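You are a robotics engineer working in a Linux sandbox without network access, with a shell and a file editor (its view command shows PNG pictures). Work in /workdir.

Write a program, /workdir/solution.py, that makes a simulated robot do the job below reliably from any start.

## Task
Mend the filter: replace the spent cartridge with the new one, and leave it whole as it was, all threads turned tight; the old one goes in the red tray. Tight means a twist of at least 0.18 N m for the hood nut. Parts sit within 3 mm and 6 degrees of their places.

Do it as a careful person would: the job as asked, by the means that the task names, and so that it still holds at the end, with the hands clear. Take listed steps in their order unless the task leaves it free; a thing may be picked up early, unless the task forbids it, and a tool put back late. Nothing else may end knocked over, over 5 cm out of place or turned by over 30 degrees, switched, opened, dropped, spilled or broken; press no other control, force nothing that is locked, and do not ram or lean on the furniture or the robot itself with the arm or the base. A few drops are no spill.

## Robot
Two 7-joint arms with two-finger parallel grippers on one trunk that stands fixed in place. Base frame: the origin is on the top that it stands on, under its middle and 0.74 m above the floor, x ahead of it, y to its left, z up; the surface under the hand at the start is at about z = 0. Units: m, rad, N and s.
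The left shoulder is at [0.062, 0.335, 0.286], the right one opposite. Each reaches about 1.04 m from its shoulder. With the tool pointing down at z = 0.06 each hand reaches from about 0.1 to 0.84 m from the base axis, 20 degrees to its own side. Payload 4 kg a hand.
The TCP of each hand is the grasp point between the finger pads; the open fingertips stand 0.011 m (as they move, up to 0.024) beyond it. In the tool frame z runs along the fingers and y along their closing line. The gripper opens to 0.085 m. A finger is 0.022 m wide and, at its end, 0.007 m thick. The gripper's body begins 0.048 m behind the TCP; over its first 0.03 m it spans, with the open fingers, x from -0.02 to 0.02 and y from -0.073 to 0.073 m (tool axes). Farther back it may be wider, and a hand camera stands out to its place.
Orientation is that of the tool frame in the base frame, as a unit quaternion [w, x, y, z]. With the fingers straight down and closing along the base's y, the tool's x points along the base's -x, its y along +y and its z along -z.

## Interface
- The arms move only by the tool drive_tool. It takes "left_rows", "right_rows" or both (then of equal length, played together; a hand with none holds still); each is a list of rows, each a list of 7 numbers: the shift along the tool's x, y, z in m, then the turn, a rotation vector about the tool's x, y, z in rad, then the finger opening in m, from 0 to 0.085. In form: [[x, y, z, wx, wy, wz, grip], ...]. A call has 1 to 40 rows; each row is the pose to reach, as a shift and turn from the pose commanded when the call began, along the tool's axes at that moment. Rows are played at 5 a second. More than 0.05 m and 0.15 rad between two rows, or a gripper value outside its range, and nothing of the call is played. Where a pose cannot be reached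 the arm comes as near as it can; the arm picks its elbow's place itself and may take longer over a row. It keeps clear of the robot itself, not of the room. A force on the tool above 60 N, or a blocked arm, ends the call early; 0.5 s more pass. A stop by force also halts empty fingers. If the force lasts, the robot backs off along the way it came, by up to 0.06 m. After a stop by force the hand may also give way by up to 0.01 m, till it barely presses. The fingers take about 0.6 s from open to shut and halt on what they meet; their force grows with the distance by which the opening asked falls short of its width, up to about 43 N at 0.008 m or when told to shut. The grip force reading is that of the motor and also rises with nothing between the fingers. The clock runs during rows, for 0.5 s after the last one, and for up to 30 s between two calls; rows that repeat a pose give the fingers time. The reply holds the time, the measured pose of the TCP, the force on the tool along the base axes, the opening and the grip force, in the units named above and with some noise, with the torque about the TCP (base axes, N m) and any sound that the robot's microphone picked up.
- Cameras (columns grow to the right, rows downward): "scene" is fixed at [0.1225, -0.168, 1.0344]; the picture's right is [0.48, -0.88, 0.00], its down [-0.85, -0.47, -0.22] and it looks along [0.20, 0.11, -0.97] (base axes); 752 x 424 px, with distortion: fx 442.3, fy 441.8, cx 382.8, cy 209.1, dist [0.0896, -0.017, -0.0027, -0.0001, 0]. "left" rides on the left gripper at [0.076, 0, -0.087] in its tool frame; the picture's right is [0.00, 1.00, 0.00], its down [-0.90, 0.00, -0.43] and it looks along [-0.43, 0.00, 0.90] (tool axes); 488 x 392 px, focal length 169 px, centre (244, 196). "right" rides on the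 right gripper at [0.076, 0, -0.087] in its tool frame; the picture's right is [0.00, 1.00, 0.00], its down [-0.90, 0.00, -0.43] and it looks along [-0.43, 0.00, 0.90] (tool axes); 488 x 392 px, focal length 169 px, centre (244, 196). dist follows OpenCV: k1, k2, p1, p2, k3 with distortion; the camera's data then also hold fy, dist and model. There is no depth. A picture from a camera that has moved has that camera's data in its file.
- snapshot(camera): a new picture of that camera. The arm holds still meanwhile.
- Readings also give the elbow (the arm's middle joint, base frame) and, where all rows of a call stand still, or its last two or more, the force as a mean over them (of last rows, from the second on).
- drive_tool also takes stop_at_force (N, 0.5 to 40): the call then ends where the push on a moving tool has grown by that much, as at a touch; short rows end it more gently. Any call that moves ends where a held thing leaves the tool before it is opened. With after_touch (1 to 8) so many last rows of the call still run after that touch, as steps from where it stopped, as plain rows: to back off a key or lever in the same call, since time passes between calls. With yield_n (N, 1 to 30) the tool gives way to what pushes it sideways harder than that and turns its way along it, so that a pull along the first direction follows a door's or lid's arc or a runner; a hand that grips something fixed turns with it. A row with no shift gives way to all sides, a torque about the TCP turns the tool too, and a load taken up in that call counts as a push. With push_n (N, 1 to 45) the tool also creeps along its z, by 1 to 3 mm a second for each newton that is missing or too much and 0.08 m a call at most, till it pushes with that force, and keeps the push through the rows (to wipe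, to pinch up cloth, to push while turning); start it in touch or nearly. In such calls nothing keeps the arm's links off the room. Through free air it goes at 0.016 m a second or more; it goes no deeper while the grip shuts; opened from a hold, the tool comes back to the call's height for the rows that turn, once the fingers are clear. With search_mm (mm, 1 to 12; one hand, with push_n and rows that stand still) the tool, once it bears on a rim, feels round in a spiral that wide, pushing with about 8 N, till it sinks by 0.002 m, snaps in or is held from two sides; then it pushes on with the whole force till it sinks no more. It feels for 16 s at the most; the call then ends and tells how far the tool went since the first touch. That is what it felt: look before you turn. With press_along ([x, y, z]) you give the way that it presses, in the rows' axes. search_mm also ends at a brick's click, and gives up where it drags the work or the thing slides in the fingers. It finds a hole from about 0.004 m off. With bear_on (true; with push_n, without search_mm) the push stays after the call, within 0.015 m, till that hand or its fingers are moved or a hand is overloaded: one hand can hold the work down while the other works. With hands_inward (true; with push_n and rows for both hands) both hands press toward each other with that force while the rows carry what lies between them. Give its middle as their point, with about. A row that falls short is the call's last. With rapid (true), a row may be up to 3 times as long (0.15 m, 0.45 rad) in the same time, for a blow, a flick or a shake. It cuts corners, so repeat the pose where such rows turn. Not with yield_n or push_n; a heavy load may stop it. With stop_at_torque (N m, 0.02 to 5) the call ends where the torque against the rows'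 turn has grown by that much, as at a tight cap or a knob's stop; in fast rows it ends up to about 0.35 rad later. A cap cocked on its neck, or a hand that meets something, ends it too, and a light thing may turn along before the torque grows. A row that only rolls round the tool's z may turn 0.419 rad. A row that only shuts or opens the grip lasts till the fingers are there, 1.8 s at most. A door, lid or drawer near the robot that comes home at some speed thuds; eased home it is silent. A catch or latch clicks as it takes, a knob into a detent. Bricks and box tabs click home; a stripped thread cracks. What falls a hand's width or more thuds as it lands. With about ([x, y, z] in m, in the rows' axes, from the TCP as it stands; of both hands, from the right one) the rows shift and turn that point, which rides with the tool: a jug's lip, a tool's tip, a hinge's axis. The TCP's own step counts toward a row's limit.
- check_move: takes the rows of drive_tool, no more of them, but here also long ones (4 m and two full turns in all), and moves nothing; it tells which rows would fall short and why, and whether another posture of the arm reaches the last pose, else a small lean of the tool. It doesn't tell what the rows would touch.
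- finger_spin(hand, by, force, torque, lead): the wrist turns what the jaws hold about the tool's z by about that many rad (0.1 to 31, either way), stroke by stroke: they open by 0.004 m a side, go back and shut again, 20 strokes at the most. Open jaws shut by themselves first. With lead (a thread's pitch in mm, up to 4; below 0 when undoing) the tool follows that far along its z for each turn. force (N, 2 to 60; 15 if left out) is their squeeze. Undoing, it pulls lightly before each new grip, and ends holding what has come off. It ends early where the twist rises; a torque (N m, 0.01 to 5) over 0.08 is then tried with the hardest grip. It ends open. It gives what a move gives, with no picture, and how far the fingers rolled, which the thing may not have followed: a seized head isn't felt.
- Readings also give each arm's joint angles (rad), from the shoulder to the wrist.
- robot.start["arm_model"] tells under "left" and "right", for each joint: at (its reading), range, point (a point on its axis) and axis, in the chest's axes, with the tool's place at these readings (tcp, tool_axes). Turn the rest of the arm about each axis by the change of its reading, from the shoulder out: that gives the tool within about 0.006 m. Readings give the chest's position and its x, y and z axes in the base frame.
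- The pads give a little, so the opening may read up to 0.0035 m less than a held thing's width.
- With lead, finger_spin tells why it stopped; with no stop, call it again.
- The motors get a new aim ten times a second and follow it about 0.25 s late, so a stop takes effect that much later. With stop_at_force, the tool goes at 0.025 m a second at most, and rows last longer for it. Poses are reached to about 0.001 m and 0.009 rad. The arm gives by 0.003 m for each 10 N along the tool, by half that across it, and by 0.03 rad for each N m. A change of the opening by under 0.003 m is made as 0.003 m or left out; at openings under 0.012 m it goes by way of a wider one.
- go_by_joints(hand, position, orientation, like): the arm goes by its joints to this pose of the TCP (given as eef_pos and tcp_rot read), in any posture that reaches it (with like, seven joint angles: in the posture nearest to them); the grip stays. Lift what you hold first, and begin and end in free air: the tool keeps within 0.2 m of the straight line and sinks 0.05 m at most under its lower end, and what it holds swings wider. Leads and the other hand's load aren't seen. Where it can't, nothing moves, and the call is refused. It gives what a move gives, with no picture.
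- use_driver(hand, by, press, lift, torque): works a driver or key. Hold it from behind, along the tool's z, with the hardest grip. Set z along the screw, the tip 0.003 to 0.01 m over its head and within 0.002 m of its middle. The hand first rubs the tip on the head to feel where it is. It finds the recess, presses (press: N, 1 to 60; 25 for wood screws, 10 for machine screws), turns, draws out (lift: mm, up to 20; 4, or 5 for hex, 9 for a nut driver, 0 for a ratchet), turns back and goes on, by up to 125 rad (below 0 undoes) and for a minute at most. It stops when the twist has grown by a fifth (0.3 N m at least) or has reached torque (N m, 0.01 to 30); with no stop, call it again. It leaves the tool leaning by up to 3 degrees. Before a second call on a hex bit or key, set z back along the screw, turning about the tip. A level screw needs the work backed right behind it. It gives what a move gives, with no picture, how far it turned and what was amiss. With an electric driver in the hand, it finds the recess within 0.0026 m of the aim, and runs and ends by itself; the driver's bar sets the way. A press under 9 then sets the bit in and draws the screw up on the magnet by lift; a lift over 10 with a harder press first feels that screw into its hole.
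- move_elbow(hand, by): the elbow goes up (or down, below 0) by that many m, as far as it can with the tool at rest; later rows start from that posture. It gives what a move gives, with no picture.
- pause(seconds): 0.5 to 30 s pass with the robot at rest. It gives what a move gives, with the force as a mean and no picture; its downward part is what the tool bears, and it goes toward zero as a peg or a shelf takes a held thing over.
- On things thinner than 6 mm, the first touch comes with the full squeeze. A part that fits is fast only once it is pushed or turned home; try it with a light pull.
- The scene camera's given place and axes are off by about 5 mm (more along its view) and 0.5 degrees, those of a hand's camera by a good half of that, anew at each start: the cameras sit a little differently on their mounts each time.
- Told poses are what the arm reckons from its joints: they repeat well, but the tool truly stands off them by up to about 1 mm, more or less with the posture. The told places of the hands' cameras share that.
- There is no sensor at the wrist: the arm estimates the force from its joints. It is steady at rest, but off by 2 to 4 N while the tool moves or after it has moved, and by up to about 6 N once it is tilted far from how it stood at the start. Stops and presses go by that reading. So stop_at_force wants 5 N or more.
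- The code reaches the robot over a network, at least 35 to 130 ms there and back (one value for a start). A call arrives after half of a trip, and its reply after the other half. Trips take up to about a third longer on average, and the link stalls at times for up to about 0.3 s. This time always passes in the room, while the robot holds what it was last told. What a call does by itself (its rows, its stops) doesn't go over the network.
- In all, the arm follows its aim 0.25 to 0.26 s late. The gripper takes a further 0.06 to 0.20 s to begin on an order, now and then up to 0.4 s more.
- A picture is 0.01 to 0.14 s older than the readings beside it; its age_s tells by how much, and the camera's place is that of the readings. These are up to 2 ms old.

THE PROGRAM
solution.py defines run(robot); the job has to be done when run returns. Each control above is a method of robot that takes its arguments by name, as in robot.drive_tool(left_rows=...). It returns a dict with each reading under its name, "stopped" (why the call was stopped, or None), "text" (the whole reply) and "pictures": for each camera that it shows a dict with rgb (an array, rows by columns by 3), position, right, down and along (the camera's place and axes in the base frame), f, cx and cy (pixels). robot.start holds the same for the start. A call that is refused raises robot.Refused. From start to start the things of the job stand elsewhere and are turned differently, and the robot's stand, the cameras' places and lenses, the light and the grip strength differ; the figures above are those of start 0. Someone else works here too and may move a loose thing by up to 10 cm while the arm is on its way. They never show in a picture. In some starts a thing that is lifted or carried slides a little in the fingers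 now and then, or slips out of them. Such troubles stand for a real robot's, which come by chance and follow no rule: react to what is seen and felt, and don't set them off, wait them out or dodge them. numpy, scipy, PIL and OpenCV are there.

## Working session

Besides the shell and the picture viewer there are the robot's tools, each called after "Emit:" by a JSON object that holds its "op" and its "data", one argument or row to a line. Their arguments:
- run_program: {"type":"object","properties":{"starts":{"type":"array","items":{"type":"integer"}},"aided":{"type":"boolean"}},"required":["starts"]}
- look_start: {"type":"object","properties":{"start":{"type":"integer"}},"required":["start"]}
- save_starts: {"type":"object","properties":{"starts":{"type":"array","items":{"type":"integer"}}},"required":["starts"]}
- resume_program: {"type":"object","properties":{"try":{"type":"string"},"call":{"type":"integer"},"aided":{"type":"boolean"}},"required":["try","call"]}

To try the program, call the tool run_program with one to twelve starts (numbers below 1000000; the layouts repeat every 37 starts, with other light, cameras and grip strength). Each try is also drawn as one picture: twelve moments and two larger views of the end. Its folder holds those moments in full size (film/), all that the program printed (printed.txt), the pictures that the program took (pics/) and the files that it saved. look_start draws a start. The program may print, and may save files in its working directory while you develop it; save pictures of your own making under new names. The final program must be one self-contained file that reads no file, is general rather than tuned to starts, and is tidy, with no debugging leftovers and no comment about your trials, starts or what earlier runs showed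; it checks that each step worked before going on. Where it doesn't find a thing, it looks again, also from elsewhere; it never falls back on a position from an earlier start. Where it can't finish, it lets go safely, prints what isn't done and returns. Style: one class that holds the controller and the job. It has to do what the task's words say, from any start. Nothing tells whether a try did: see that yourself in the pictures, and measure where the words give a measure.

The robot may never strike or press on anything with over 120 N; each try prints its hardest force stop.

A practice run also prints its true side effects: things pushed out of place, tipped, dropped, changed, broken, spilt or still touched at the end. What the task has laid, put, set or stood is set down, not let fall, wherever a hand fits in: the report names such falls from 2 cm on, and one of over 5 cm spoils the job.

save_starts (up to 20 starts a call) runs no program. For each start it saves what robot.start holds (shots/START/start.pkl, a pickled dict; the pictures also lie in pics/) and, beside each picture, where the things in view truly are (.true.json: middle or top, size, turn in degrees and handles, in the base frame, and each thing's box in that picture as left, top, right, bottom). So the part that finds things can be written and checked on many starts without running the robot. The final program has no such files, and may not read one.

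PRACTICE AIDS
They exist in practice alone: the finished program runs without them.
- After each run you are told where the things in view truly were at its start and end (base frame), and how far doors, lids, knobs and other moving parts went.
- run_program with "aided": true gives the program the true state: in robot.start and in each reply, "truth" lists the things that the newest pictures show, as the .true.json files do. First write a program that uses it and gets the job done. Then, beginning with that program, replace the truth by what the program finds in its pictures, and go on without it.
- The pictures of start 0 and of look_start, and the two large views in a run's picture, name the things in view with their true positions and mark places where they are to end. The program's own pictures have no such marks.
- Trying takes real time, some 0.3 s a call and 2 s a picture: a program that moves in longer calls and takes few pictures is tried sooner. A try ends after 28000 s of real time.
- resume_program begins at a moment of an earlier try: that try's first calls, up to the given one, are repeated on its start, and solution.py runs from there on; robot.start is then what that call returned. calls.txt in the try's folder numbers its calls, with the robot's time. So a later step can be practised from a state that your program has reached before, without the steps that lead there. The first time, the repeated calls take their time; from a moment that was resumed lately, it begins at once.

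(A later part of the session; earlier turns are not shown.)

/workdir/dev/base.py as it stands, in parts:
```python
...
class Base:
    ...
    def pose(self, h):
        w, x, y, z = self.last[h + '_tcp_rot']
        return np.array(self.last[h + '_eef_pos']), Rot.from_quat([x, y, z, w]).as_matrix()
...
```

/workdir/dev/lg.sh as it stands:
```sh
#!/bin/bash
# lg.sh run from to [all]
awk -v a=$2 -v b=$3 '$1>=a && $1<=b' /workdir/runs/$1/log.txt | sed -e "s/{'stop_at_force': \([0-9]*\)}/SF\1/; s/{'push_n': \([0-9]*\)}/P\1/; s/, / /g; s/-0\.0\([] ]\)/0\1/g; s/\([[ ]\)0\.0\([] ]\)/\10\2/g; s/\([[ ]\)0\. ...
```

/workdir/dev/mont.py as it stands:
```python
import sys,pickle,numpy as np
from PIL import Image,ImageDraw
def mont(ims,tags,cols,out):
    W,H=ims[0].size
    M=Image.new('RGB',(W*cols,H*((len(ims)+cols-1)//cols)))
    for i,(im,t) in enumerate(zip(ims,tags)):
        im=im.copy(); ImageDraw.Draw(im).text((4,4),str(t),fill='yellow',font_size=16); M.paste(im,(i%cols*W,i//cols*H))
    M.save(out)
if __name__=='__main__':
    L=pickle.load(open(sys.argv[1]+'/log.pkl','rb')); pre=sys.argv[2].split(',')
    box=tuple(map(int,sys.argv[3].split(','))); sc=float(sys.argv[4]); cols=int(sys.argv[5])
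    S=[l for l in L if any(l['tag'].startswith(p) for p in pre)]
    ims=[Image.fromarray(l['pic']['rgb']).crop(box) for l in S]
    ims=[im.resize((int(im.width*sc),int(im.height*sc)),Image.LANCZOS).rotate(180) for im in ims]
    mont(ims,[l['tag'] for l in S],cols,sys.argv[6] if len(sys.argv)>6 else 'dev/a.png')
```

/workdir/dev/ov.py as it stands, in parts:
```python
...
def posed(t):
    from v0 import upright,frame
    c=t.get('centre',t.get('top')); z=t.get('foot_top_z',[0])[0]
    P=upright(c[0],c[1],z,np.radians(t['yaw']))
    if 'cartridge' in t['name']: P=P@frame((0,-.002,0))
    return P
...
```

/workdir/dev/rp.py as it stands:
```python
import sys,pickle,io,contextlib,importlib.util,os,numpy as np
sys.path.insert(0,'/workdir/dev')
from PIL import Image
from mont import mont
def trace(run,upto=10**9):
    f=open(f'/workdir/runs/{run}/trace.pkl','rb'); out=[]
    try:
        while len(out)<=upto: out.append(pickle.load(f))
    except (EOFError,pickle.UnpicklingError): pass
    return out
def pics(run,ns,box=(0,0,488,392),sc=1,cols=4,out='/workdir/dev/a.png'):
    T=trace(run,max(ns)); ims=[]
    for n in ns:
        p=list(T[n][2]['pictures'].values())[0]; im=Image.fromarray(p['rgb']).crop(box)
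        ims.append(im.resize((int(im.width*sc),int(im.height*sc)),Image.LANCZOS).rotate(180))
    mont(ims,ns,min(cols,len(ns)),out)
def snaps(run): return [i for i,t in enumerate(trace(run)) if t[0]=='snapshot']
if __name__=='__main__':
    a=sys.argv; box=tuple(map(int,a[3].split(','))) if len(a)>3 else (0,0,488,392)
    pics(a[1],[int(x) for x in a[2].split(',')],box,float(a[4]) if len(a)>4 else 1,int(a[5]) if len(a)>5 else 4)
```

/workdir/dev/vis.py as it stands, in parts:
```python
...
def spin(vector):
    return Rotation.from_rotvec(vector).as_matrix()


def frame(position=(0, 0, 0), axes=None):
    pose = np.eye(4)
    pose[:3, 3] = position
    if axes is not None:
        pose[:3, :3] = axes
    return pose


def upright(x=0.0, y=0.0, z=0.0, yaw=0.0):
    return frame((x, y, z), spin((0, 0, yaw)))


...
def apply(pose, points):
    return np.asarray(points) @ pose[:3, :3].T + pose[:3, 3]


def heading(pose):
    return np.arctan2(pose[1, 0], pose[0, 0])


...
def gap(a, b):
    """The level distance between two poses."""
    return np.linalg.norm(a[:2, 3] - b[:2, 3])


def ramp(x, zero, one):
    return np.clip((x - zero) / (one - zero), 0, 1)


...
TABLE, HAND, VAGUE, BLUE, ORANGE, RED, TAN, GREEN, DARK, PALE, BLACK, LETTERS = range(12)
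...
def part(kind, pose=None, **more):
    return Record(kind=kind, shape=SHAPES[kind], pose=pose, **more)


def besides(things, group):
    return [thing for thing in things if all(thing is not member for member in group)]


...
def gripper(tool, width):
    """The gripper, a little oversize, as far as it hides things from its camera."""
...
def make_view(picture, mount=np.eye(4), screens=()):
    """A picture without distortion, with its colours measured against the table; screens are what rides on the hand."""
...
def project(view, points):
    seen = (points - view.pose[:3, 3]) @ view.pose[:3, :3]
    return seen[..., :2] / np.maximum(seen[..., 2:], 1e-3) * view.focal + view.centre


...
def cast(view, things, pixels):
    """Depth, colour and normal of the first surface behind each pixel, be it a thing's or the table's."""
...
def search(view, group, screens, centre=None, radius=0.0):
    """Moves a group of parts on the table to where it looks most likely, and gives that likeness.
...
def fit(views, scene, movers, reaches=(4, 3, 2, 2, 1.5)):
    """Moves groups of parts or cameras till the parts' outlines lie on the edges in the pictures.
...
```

```bash
cd /workdir; grep mount runs/018_start*/log.txt | cut -c1-200; W=200 dev/lg.sh 018_start0 0 70 all | sed -n '/ZONLY/,$p'; tail -1 runs/018_start0/log.txt | tail -c 30
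```

```text
runs/018_start0/log.txt:9 29.6   mount left [-0.9  1.5  0.9] [-3.8  4.1  2.8] [ 76.4   0.  -87.8] tub [236.6, -106.4, 33.0] -54.9 tilt0.0 f0.63 ERR [0.6, 0.6, 0.0] yaw -54.0 tilt 0 True @53/17
runs/018_start11/log.txt:11 33.8   mount right [ 0.4 -1.9 -2.3] [-0.2 -2.  -2. ] [ 76.5   0.1 -86.4] tub [473.9, 49.0, 33.0] -9.1 tilt0.0 f0.67 ERR [0.9, -0.0, -0.0] yaw -9.0 tilt 0 True @64/18
runs/018_start21/log.txt:11 33.7   mount left [-2.2 -1.7 -1.3] [-1.7  1.3  1.3] [ 76.5   0.3 -88. ] tub [366.3, -88.9, 33.0] -111.5 tilt0.0 f0.58 ERR [1.3, 0.1, -0.0] yaw -111.0 tilt 0 True @61/17
11 33.7 ZONLY @57/17
12 35.1 . l 2 [0 0 .002 0 0 0 .085] -> [.2701 -.1555 .1379] w .0853 g .1 F [-.5 2.3 .9] T -.05 j7 -.791 @58/17
13 36.0 . l 2 [0 0 .002 0 0 0 .085] -> [.2698 -.1557 .1359] w .0853 g .1 F [-.5 1.2 1.6] T -.1 j7 -.789 @60/17
14 37.0 . l 2 [0 0 .002 0 0 0 .085] -> [.2701 -.1556 .1346] w .0853 g 0 F [-.8 1.0 1.4] T -.11 j7 -.789 @61/17
15 38.0 . l 2 [0 0 -.002 0 0 0 .085] -> [.2698 -.1558 .1364] w .0853 g 0 F [-1.3 1.4 1.7] T -.09 j7 -.778 @61/17
16 38.9 . l 2 [0 0 -.002 0 0 0 .085] -> [.2701 -.1554 .1384] w .0853 g .2 F [-.9 .5 .6] T -.17 j7 -.778 @62/17
17 39.9 . l 2 [0 0 .0002 0 0 0 .085] -> [.27 -.1553 .1382] w .0853 g .1 F [-.9 .5 .5] T -.14 j7 -.778 @63/17
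18 40.9 . l 2 [0 0 .0001 0 0 0 .085] -> [.27 -.1554 .1383] w .0853 g .1 F [-.9 .5 .6] T -.15 j7 -.778 @64/17
19 41.8 . l 2 [0 0 0 0 0 0 .085] -> [.27 -.1554 .1383] w .0853 g 0 F [-.9 .5 .5] T -.15 j7 -.778 @66/17
19 41.8 ROLLONLY @66/17
20 42.8 . l 2 [0 0 0 0 0 .05 .085] -> [.2701 -.1553 .1381] w .0853 g 0 F [-.7 0 1.2] T -.13 j7 -.737 @66/17
21 43.7 . l 2 [0 0 0 0 0 .05 .085] -> [.2699 -.1555 .1382] w .0853 g 0 F [.6 .4 2.1] T -.15 j7 -.695 @67/17
22 44.7 . l 2 [0 0 0 0 0 -.05 .085] -> [.2701 -.1554 .1384] w .0853 g .1 F [.4 1.4 1.8] T -.05 j7 -.737 @68/17
23 45.7 . l 2 [0 0 0 0 0 -.05 .085] -> [.2699 -.1545 .1373] w .0853 g .1 F [.5 1.4 1.8] T -.07 j7 -.777 @69/17
23 45.7 MODE pos @69/17
24 46.7 . l 2 [-.0004 -.0005 -.0022 -.0038 -.003 .0002 .038] -> [.27 -.1544 .14] w .0375 g .1 F [-.2 .2 .5] T -.08 j7 -.771 @70/17
25 46.7 spot 0 True [.95] tub [236.6 -106.6 33.0] -54.9 tilt0.0 f0.60 ERR [.6 .4 0] yaw -54.0 tilt 0 @72/17
26 48.1 . l 2 [-.0001 .0002 .0001 .0007 .0011 .0003 .038] -> [.2691 -.1547 .1399] w .0375 g .1 F [-.4 .5 1.4] T -.09 j7 -.773 @73/18
27 50.4 . l 9 [.0002 -.0001 .0372 .0007 .0011 .0001 .038] SF10 -> [.2697 -.1548 .1028] w .0375 g 0 F [-.8 0 1.7] T -.09 j7 -.757 @75/18
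28 50.4 gauge tub [236.7 -106.3 33.0] -54.9 tilt0.0 f0.66 ERR [.7 .7 0] yaw -54.0 tilt 0 @77/18
29 51.7 . l 2 [-.0001 -.0002 .0001 .0007 .0011 -.0001 .038] -> [.2697 -.1549 .1031] w .0375 g .1 F [-.8 0 1.8] T -.1 j7 -.757 @78/18
30 52.7 . l 2 [0 0 0 0 0 .0002 .038] -> [.2697 -.1549 .103] w .0375 g 0 F [-.8 -.1 1.8] T -.08 j7 -.757 @79/18
31 52.7 gauge tub [236.7 -106.3 33.0] -54.9 tilt0.0 f0.65 ERR [.7 .7 0] yaw -54.0 tilt 0 @81/18
32 53.9 . l 2 [0 -.0002 .0002 .0012 .0019 -.0002 .038] -> [.2696 -.1549 .103] w .0375 g .1 F [-1.0 -.4 .6] T -.14 j7 -.766 @82/18
33 54.9 . l 1 [0 0 0 0 0 0 .021] -> [.27 -.1546 .1029] w .0259 g 18.6 F [-.3 .9 .2] T -.16 j7 -.764 @83/18
34 55.8 . l 1 [0 0 0 0 0 0 0] -> [.27 -.1546 .1029] w .0259 g 41.4 F [-.7 .4 .2] T -.12 j7 -.764 @85/18
35 57.2 . l 4 [0 0 .0055 0 0 0 0] -> [.27 -.1546 .1028] w .0259 g 40.8 F [-2.3 3.8 11.0] T -.16 j7 -.764 @87/18
36 58.4 . l 3 [0 0 0 0 0 .14 0] -> [.2701 -.1548 .1028] w .0259 g 41.4 F [-2.3 2.8 11.6] T 0 j7 -.654 @90/18
37 59.1 . l 1 [0 0 0 0 0 0 0] -> [.2701 -.1548 .1028] w .0259 g 41.3 F [-2.3 2.9 11.7] T -.07 j7 -.653 @92/18
38 60.3 . l 3 [0 0 0 0 0 .14 0] -> [.2701 -.1548 .1027] w .0259 g 40.9 F [-.1 2.7 11.3] T .04 j7 -.545 @94/18
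39 61.0 . l 1 [0 0 0 0 0 0 0] -> [.2702 -.1549 .1027] w .0259 g 41.9 F [0 2.7 11.4] T -.02 j7 -.539 @96/18
40 62.4 . l 1 [0 0 0 0 0 0 .04] -> [.2701 -.1548 .1026] w .0397 g .1 F [.3 .2 1.2] T -.12 j7 -.539 @97/18
41 63.2 . l 1 [0 0 0 0 0 0 .04] -> [.2702 -.1548 .1027] w .0397 g .1 F [.3 .2 1.2] T -.12 j7 -.539 @99/18
42 63.2 spot 0 True [.86] tub [237.9 -106.1 33.0] -56.3 tilt0.0 f0.93 ERR [.9 .9 0] yaw -55.0 tilt 0 @100/18
43 65.0 . l 4 [.0003 0 -.0372 .0016 .0037 -.0005 .04] -> [.27 -.1543 .1346] w .0397 g 0 F [-1.1 -.2 .6] T -.1 j7 -.546 @102/18
43 65.0 MODE bear @102/18
44 65.9 . l 2 [0 0 -.0053 0 0 0 .04] -> [.2698 -.1539 .1394] w .0397 g .1 F [-1.2 -.2 .2] T -.09 j7 -.548 @102/18
45 67.3 . l 4 [.0002 .0009 -.0001 .0015 -.0062 -.283 .038] -> [.2693 -.1556 .1394] w .0397 g .1 F [-1.0 .3 .4] T -.1 j7 -.796 @103/18
46 67.3 spot 0 True [.95] tub [237.9 -106.5 33.0] -55.9 tilt0.0 f0.57 ERR [.9 .5 0] yaw -55.0 tilt 0 @104/19
47 68.7 . l 2 [.0003 .0001 .0003 -.0006 -.0005 .0002 .038] -> [.2693 -.1556 .1395] w .0397 g .1 F [-1.1 .4 .5] T -.09 j7 -.794 @106/19
48 71.0 . l 9 [.0001 -.0001 .0372 -.0006 -.0005 -.0001 .038] SF10 -> [.2697 -.155 .102] w .0397 g .1 F [-1.7 -1.7 2.0] T -.09 j7 -.78 @108/19
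49 71.0 gauge tub [237.5 -106.4 33.0] -55.7 tilt0.0 f0.63 ERR [.5 .6 0] yaw -55.0 tilt 0 @110/19
50 72.3 . l 2 [0 -.0002 -.0006 -.0006 -.0005 .0004 .038] -> [.2698 -.1551 .1023] w .0397 g .1 F [-1.7 -1.7 2.0] T -.1 j7 -.78 @110/19
51 73.3 . l 2 [0 0 0 0 0 .0004 .038] -> [.2698 -.1551 .1022] w .0397 g 0 F [-1.6 -1.7 1.9] T -.11 j7 -.78 @111/19
52 73.3 gauge tub [237.4 -106.5 33.0] -55.7 tilt0.0 f0.58 ERR [.4 .5 0] yaw -55.0 tilt 0 @112/19
53 74.5 . l 2 [.0001 0 -.0003 -.0011 -.0009 -.0001 .038] -> [.2701 -.1553 .1029] w .0397 g 0 F [-1.6 -1.8 1.3] T -.14 j7 -.78 @113/19
54 75.5 . l 1 [0 0 0 0 0 0 .021] -> [.2703 -.1551 .1029] w .0248 g 16.9 F [-1.4 -.7 1.6] T -.12 j7 -.78 @115/19
55 76.4 . l 1 [0 0 0 0 0 0 0] -> [.2703 -.1551 .103] w .0248 g 41.0 F [-1.4 -.8 1.5] T -.11 j7 -.782 @116/19
56 77.6 . l 3 [0 0 0 0 0 .14 0] {'push_n': 18 'bear_on': True} -> [.2711 -.1559 .1031] w .0248 g 40.7 F [-2.0 3.7 19.0] T .21 j7 -.672 @119/19
57 78.3 . l 1 [0 0 0 0 0 0 0] -> [.2711 -.1559 .1031] w .0248 g 41.3 F [-1.9 3.6 18.8] T .07 j7 -.67 @120/19
58 79.5 . l 3 [0 0 0 0 0 .14 0] {'push_n': 18 'bear_on': True} -> [.272 -.1576 .1029] w .0248 g 40.7 F [-2.2 4.4 17.3] T .2 j7 -.565 @122/19
59 80.3 . l 1 [0 0 0 0 0 0 0] -> [.272 -.1576 .1029] w .0248 g 41.2 F [-2.0 4.3 16.8] T .1 j7 -.56 @123/19
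60 82.2 . l 1 [0 0 0 0 0 0 .04] -> [.272 -.1575 .1029] w .0397 g 0 F [-1.9 2.3 .8] T -.13 j7 -.562 @126/19
61 83.0 . l 1 [0 0 0 0 0 0 .04] -> [.272 -.1576 .1029] w .0397 g .1 F [-1.9 2.3 .8] T -.12 j7 -.562 @126/19
62 83.0 spot 0 True [.78] tub [245.4 -105.7 33.0] -62.4 tilt0.0 f0.59 ERR [.4 1.3 0] yaw -62.0 tilt 0 @127/20
63 84.8 . l 4 [.0003 0 -.0369 .0015 .0021 .0007 .04] -> [.2704 -.1552 .1306] w .0397 g 0 F [-.1 -.1 .2] T -.25 j7 -.567 @128/20
64 85.8 . l 2 [.0025 .0014 -.0093 -.0028 .0102 -.0086 .04] -> [.2718 -.158 .1397] w .0397 g .1 F [1.1 -.1 .4] T -.21 j7 -.571 @129/20
64 85.8 MODE pos @129/20
65 87.1 . l 4 [-.0921 -.0702 -.0009 .001 -.0091 -.249 .038] -> [.2183 -.0545 .139] w .0397 g 0 F [-1.0 -.1 2.2] T -.13 j7 -.801 @131/20
66 87.1 spot 0 True [.92] tub [244.9 -106.1 33.0] -62.3 tilt0.0 f0.76 ERR [-.1 .9 0] yaw -62.0 tilt 0 @132/20
67 88.4 . l 2 [-.0006 .0009 .0006 .0011 -.0013 .0023 .038] -> [.218 -.0561 .1387] w .0397 g .1 F [-.8 1.0 1.9] T -.14 j7 -.803 @133/20
68 90.8 . l 9 [-.0002 -.0001 .0361 .0005 -.0007 .0006 .038] SF10 -> [.2171 -.0556 .1026] w .0397 g .1 F [-.7 .5 1.8] T .08 j7 -.778 @134/20
69 90.8 gauge tub [244.8 -106.2 33.0] -62.3 tilt0.0 f0.78 ERR [-.2 .8 0] yaw -62.0 tilt 0 @136/20
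70 92.0 . l 2 [.0001 -.0001 .0001 .0005 -.0007 .0009 .038] -> [.2171 -.0557 .1029] w .0397 g 0 F [-.7 .5 1.9] T .08 j7 -.778 @137/20
.7] T -0.16 j7 -0.613 @188/22
```

```bash
cd /workdir; cat > dev/t15.py <<'E'
import sys,re
for run in sys.argv[1:]:
    on=False;out=[]
    for l in open(f'/workdir/runs/{run}/log.txt'):
        if 'MODE' in l:
            print(*out); out=[run,l.split()[3]]; on=False
        if out and re.search(r', 0\.021\]',l): on=True
        m=re.search(r' w (\S+) g (\S+) F \[.*, (\S+)\] T (\S+)',l)
        if on and m: out.append('[w%.1f F%s T%s]'%(float(m[1])*1e3,m[3],m[4]))
        if 'spot' in l and on: out.append('yaw '+re.search(r'yaw (\S+)',l)[1]); on=False
    print(*out)
E
python dev/t15.py 018_start0 018_start11 018_start21
```

```text
018_start0 pos [w25.9 F0.2 T-0.16] [w25.9 F0.2 T-0.12] [w25.9 F11.0 T-0.16] [w25.9 F11.6 T0.0] [w25.9 F11.7 T-0.07] [w25.9 F11.3 T0.04] [w25.9 F11.4 T-0.02] [w39.7 F1.2 T-0.12] [w39.7 F1.2 T-0.12] yaw -55.0
018_start0 bear [w24.8 F1.6 T-0.12] [w24.8 F1.5 T-0.11] [w24.8 F19.0 T0.21] [w24.8 F18.8 T0.07] [w24.8 F17.3 T0.2] [w24.8 F16.8 T0.1] [w39.7 F0.8 T-0.13] [w39.7 F0.8 T-0.12] yaw -62.0
018_start0 pos [w25.7 F2.7 T0.06] [w25.7 F3.4 T0.07] [w25.7 F15.1 T0.06] [w25.7 F13.9 T0.12] [w25.7 F13.8 T0.12] [w25.7 F14.6 T0.21] [w25.7 F14.7 T0.07] [w40.8 F1.3 T-0.13] [w40.8 F1.3 T-0.12] yaw -62.0
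018_start0 bear [w24.0 F1.4 T0.01] [w24.0 F1.4 T0.0] [w24.0 F16.5 T0.29] [w24.0 F17.7 T0.13] [w24.3 F15.9 T0.31] [w24.3 F15.4 T0.21] [w40.0 F1.1 T-0.15] [w40.0 F1.1 T-0.15] yaw -62.0

018_start11 pos [w25.2 F-0.2 T0.08] [w25.2 F-0.3 T0.1] [w25.2 F9.0 T0.11] [w25.2 F8.8 T0.22] [w25.2 F8.7 T0.16] [w25.2 F10.2 T0.16] [w25.2 F9.6 T0.05] [w40.0 F0.1 T-0.11] [w40.0 F0.1 T-0.11] yaw -9.0
018_start11 bear [w25.2 F1.0 T0.03] [w25.2 F1.1 T0.02] [w23.9 F15.4 T0.29] [w23.9 F17.6 T0.14] [w23.9 F18.2 T0.18] [w23.9 F17.9 T0.04] [w40.0 F1.1 T-0.05] [w40.0 F1.2 T-0.04] yaw -10.0
018_start11 pos [w24.5 F0.7 T0.05] [w24.5 F0.9 T0.03] [w24.5 F11.1 T0.04] [w24.5 F11.5 T0.22] [w24.5 F11.7 T0.21] [w23.9 F11.8 T0.21] [w23.9 F11.9 T0.11] [w40.0 F1.3 T-0.02] [w40.0 F1.2 T-0.03] yaw -10.0
018_start11 bear [w25.6 F3.0 T-0.05] [w25.6 F3.4 T-0.01] [w25.2 F15.8 T0.12] [w25.2 F16.7 T0.09] [w23.9 F15.4 T0.12] [w23.9 F16.1 T0.03] [w40.0 F0.5 T-0.05] [w40.0 F0.5 T-0.06] yaw -10.0

018_start21 pos [w25.3 F1.1 T-0.31] [w25.3 F1.2 T-0.32] [w25.3 F10.8 T-0.33] [w24.4 F10.9 T-0.05] [w24.4 F10.9 T-0.11] [w23.9 F11.5 T0.14] [w23.9 F11.5 T0.05] [w40.0 F1.4 T-0.03] [w40.0 F1.4 T-0.03] yaw -111.0
018_start21 bear [w26.0 F1.1 T-0.14] [w26.0 F0.9 T-0.17] [w25.3 F14.1 T-0.24] [w25.3 F16.1 T-0.23] [w23.9 F15.3 T0.0] [w23.9 F17.1 T-0.03] [w40.0 F1.1 T-0.1] [w40.0 F1.1 T-0.11] yaw -111.0
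018_start21 pos [w24.4 F2.4 T-0.01] [w24.4 F1.8 T-0.04] [w24.4 F10.2 T-0.04] [w24.4 F11.6 T-0.07] [w24.4 F11.3 T-0.17] [w24.4 F9.9 T0.02] [w24.4 F10.0 T-0.08] [w40.5 F-0.3 T-0.15] [w40.5 F-0.2 T-0.15] yaw -113.0
018_start21 bear [w25.5 F1.9 T-0.19] [w25.5 F2.1 T-0.18] [w24.4 F15.6 T-0.29] [w24.4 F16.1 T-0.32] [w23.9 F17.2 T0.13] [w23.9 F17.0 T0.0] [w40.0 F0.8 T-0.18] [w40.0 F0.8 T-0.18] yaw -113.0
```

```bash
cd /workdir; cat > dev/bench.py <<'E'
"""collects (picture, width, mount, truth) from aided runs"""
import sys,re; sys.path.insert(0,'/workdir/dev')
from rp import *; from vis import *; import vis
from ov import posed
np.set_printoptions(suppress=True,linewidth=200,precision=2)
NM={'filter tub':'tub','fan hood':'hood','hood nut':'nut','new cartridge':'new cartridge','spent cartridge':'spent cartridge'}
def things(r):
    T=r['truth']; return T['things'] if isinstance(T,dict) else T
def views(run,a=0,b=10**9):
    m=[l for l in open(f'/workdir/runs/{run}/log.txt') if ' mount ' in l][0]
    v=[np.array(x.split(),float)*1e-3 for x in re.findall(r'\[([^\],]*)\]',m)[:3]]; M=frame(v[0],spin(v[1]))
    CAM=frame(v[2] if len(v)>2 else (.0763,0,-.0875),spin((-.3488,-.3488,1.5425))); h=m.split()[3]
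    w=.085
    for i,(n,kw,r) in enumerate(trace(run,b)):
        if n=='drive_tool' and isinstance(r,dict): w=r[h+'_width']
        if n=='snapshot' and kw['camera']==h and i>=a:
            p=r['pictures'][h]; tool=frame(p['position'],np.array([p['right'],p['down'],p['along']]).T)@np.linalg.inv(CAM)
            def mk(p=p,tool=tool,w=w): return make_view(p,M,[gripper(tool,w)])
            yield i,mk,tool,w,(things(r) if r.get('truth') else None)
def scene(T): return [part(NM[t['name']],posed(t),tilt=t.get('tilt')) for t in T if t['name'] in NM]
E
cat > dev/t16.py <<'E'
from bench import *
base=vis.likeness
def variant(k):
    def f(view,c):
        if c!=DARK or k==0: return base(view,c)
        red,blue,light=np.moveaxis(view.tint,2,0); s=ramp(np.hypot(red,blue),.35,.2)
        if k==1: return s*ramp(light,0,-.7)
        hat=cv2.morphologyEx(light,cv2.MORPH_BLACKHAT,cv2.getStructuringElement(cv2.MORPH_ELLIPSE,(41,41)))
        return s*ramp(hat,.1,.55 if k==2 else .4)
    return f
rng=np.random.default_rng(0)
for run in sys.argv[1:]:
    R=[];seen=set()
    for i,mk,tool,w,T in views(run,0,560):
        if tool[2,3]<.13: continue
        sc=scene(T)
        for t in sc:
            if t.kind=='nut' and t.pose[2,3]<.004 and gap(t.pose,tool)<.15:
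                key=(tuple((t.pose[:2,3]*100).round()),tuple((tool[:3,3]*50).round()),round(heading(tool)*3))
                if key in seen: continue
                seen.add(key); v=mk(); P=t.pose; row=[i,gap(P,tool)*1e3]
                px=project(v,apply(P,[(0,0,.04),(0,0,.005)]))
                if (cast(v,besides(sc,[t])+v.screens,px).colour!=TABLE).any() or px.min()<10 or px[:,1].max()>380: continue
                d=rng.uniform(-.06,.06,2)
                for k in range(4):
                    vis.likeness=variant(k); t.pose=upright(*d)@P
                    s=search(v,[t],v.screens+besides(sc,[t]),t.pose[:2,3],.14); e0=gap(t.pose,P)*1e3
                    fit([v],sc,[([t],(.01,.01,0,0,0,.1))]); row+=[s,e0,t.fitted]; t.pose=P
                R.append(row)
    R=np.array(R); print(run,len(R)); print(np.percentile(R[:,2:],[0,10,50,90,100],axis=0))
E
cd dev; time python t16.py 017_start0 017_start7 017_start11 017_start13
```

```text
017_start0 11
[[0.6  0.46 0.89 0.71 0.46 0.89 0.74 0.87 0.89 0.71 0.87 0.9 ]
 [0.74 1.37 0.9  0.79 1.37 0.9  0.8  1.17 0.9  0.79 1.17 0.9 ]
 [0.83 2.21 0.93 0.86 2.21 0.93 0.88 2.21 0.93 0.84 2.18 0.93]
 [0.85 2.94 0.97 0.9  2.94 0.97 0.94 3.01 0.97 0.93 2.38 0.97]
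 [0.85 6.59 0.97 0.91 6.59 0.97 0.94 3.53 0.97 0.95 3.01 0.97]]
017_start7 5
[[ 0.64  3.    0.12  0.66  3.    0.12  0.73  1.88  0.13  0.72  1.36  0.19]
 [ 0.65  3.02  0.12  0.67  3.07  0.12  0.74  2.35  0.19  0.74  1.72  0.34]
 [ 0.67 79.63  0.25  0.7  79.56  0.28  0.8   4.27  0.87  0.79  3.05  0.87]
 [ 0.77 84.98  0.9   0.81 86.63  0.9   0.86 84.51  0.9   0.82 52.27  0.9 ]
 [ 0.83 86.12  0.91  0.87 87.85  0.91  0.88 87.85  0.91  0.83 80.03  0.9 ]]
017_start11 22
[[  0.58   0.16   0.26   0.69   0.16   0.26   0.72   0.16   0.26   0.73   0.16   0.21]
 [  0.64   0.38   0.41   0.73   0.32   0.29   0.76   0.36   0.39   0.78   0.18   0.38]
 [  0.75   2.76   0.9    0.81   3.16   0.89   0.84   1.58   0.9    0.84   1.51   0.9 ]
 [  0.84  98.38   0.96   0.89  98.36   0.96   0.93  98.36   0.96   0.91  99.08   0.96]
 [  0.86 115.21   1.     0.9  115.21   1.     0.93 115.21   1.     0.93 115.25   1.  ]]
017_start13 12
[[ 0.61  0.33  0.3   0.68  0.33  0.3   0.71  0.33  0.31  0.7   0.33  0.31]
 [ 0.71  0.76  0.46  0.7   0.76  0.46  0.78  0.73  0.45  0.78  0.38  0.89]
 [ 0.8   1.87  0.92  0.84  1.87  0.92  0.86  1.21  0.92  0.84  1.01  0.92]
 [ 0.85  8.08  0.93  0.89  8.18  0.93  0.94  8.88  0.93  0.91  1.66  0.93]
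 [ 0.88 98.01  0.96  0.89 98.01  0.96  0.95 98.56  0.96  0.95  9.61  0.96]]
real	0m31.407s
user	0m57.761s
sys	0m1.737s
```

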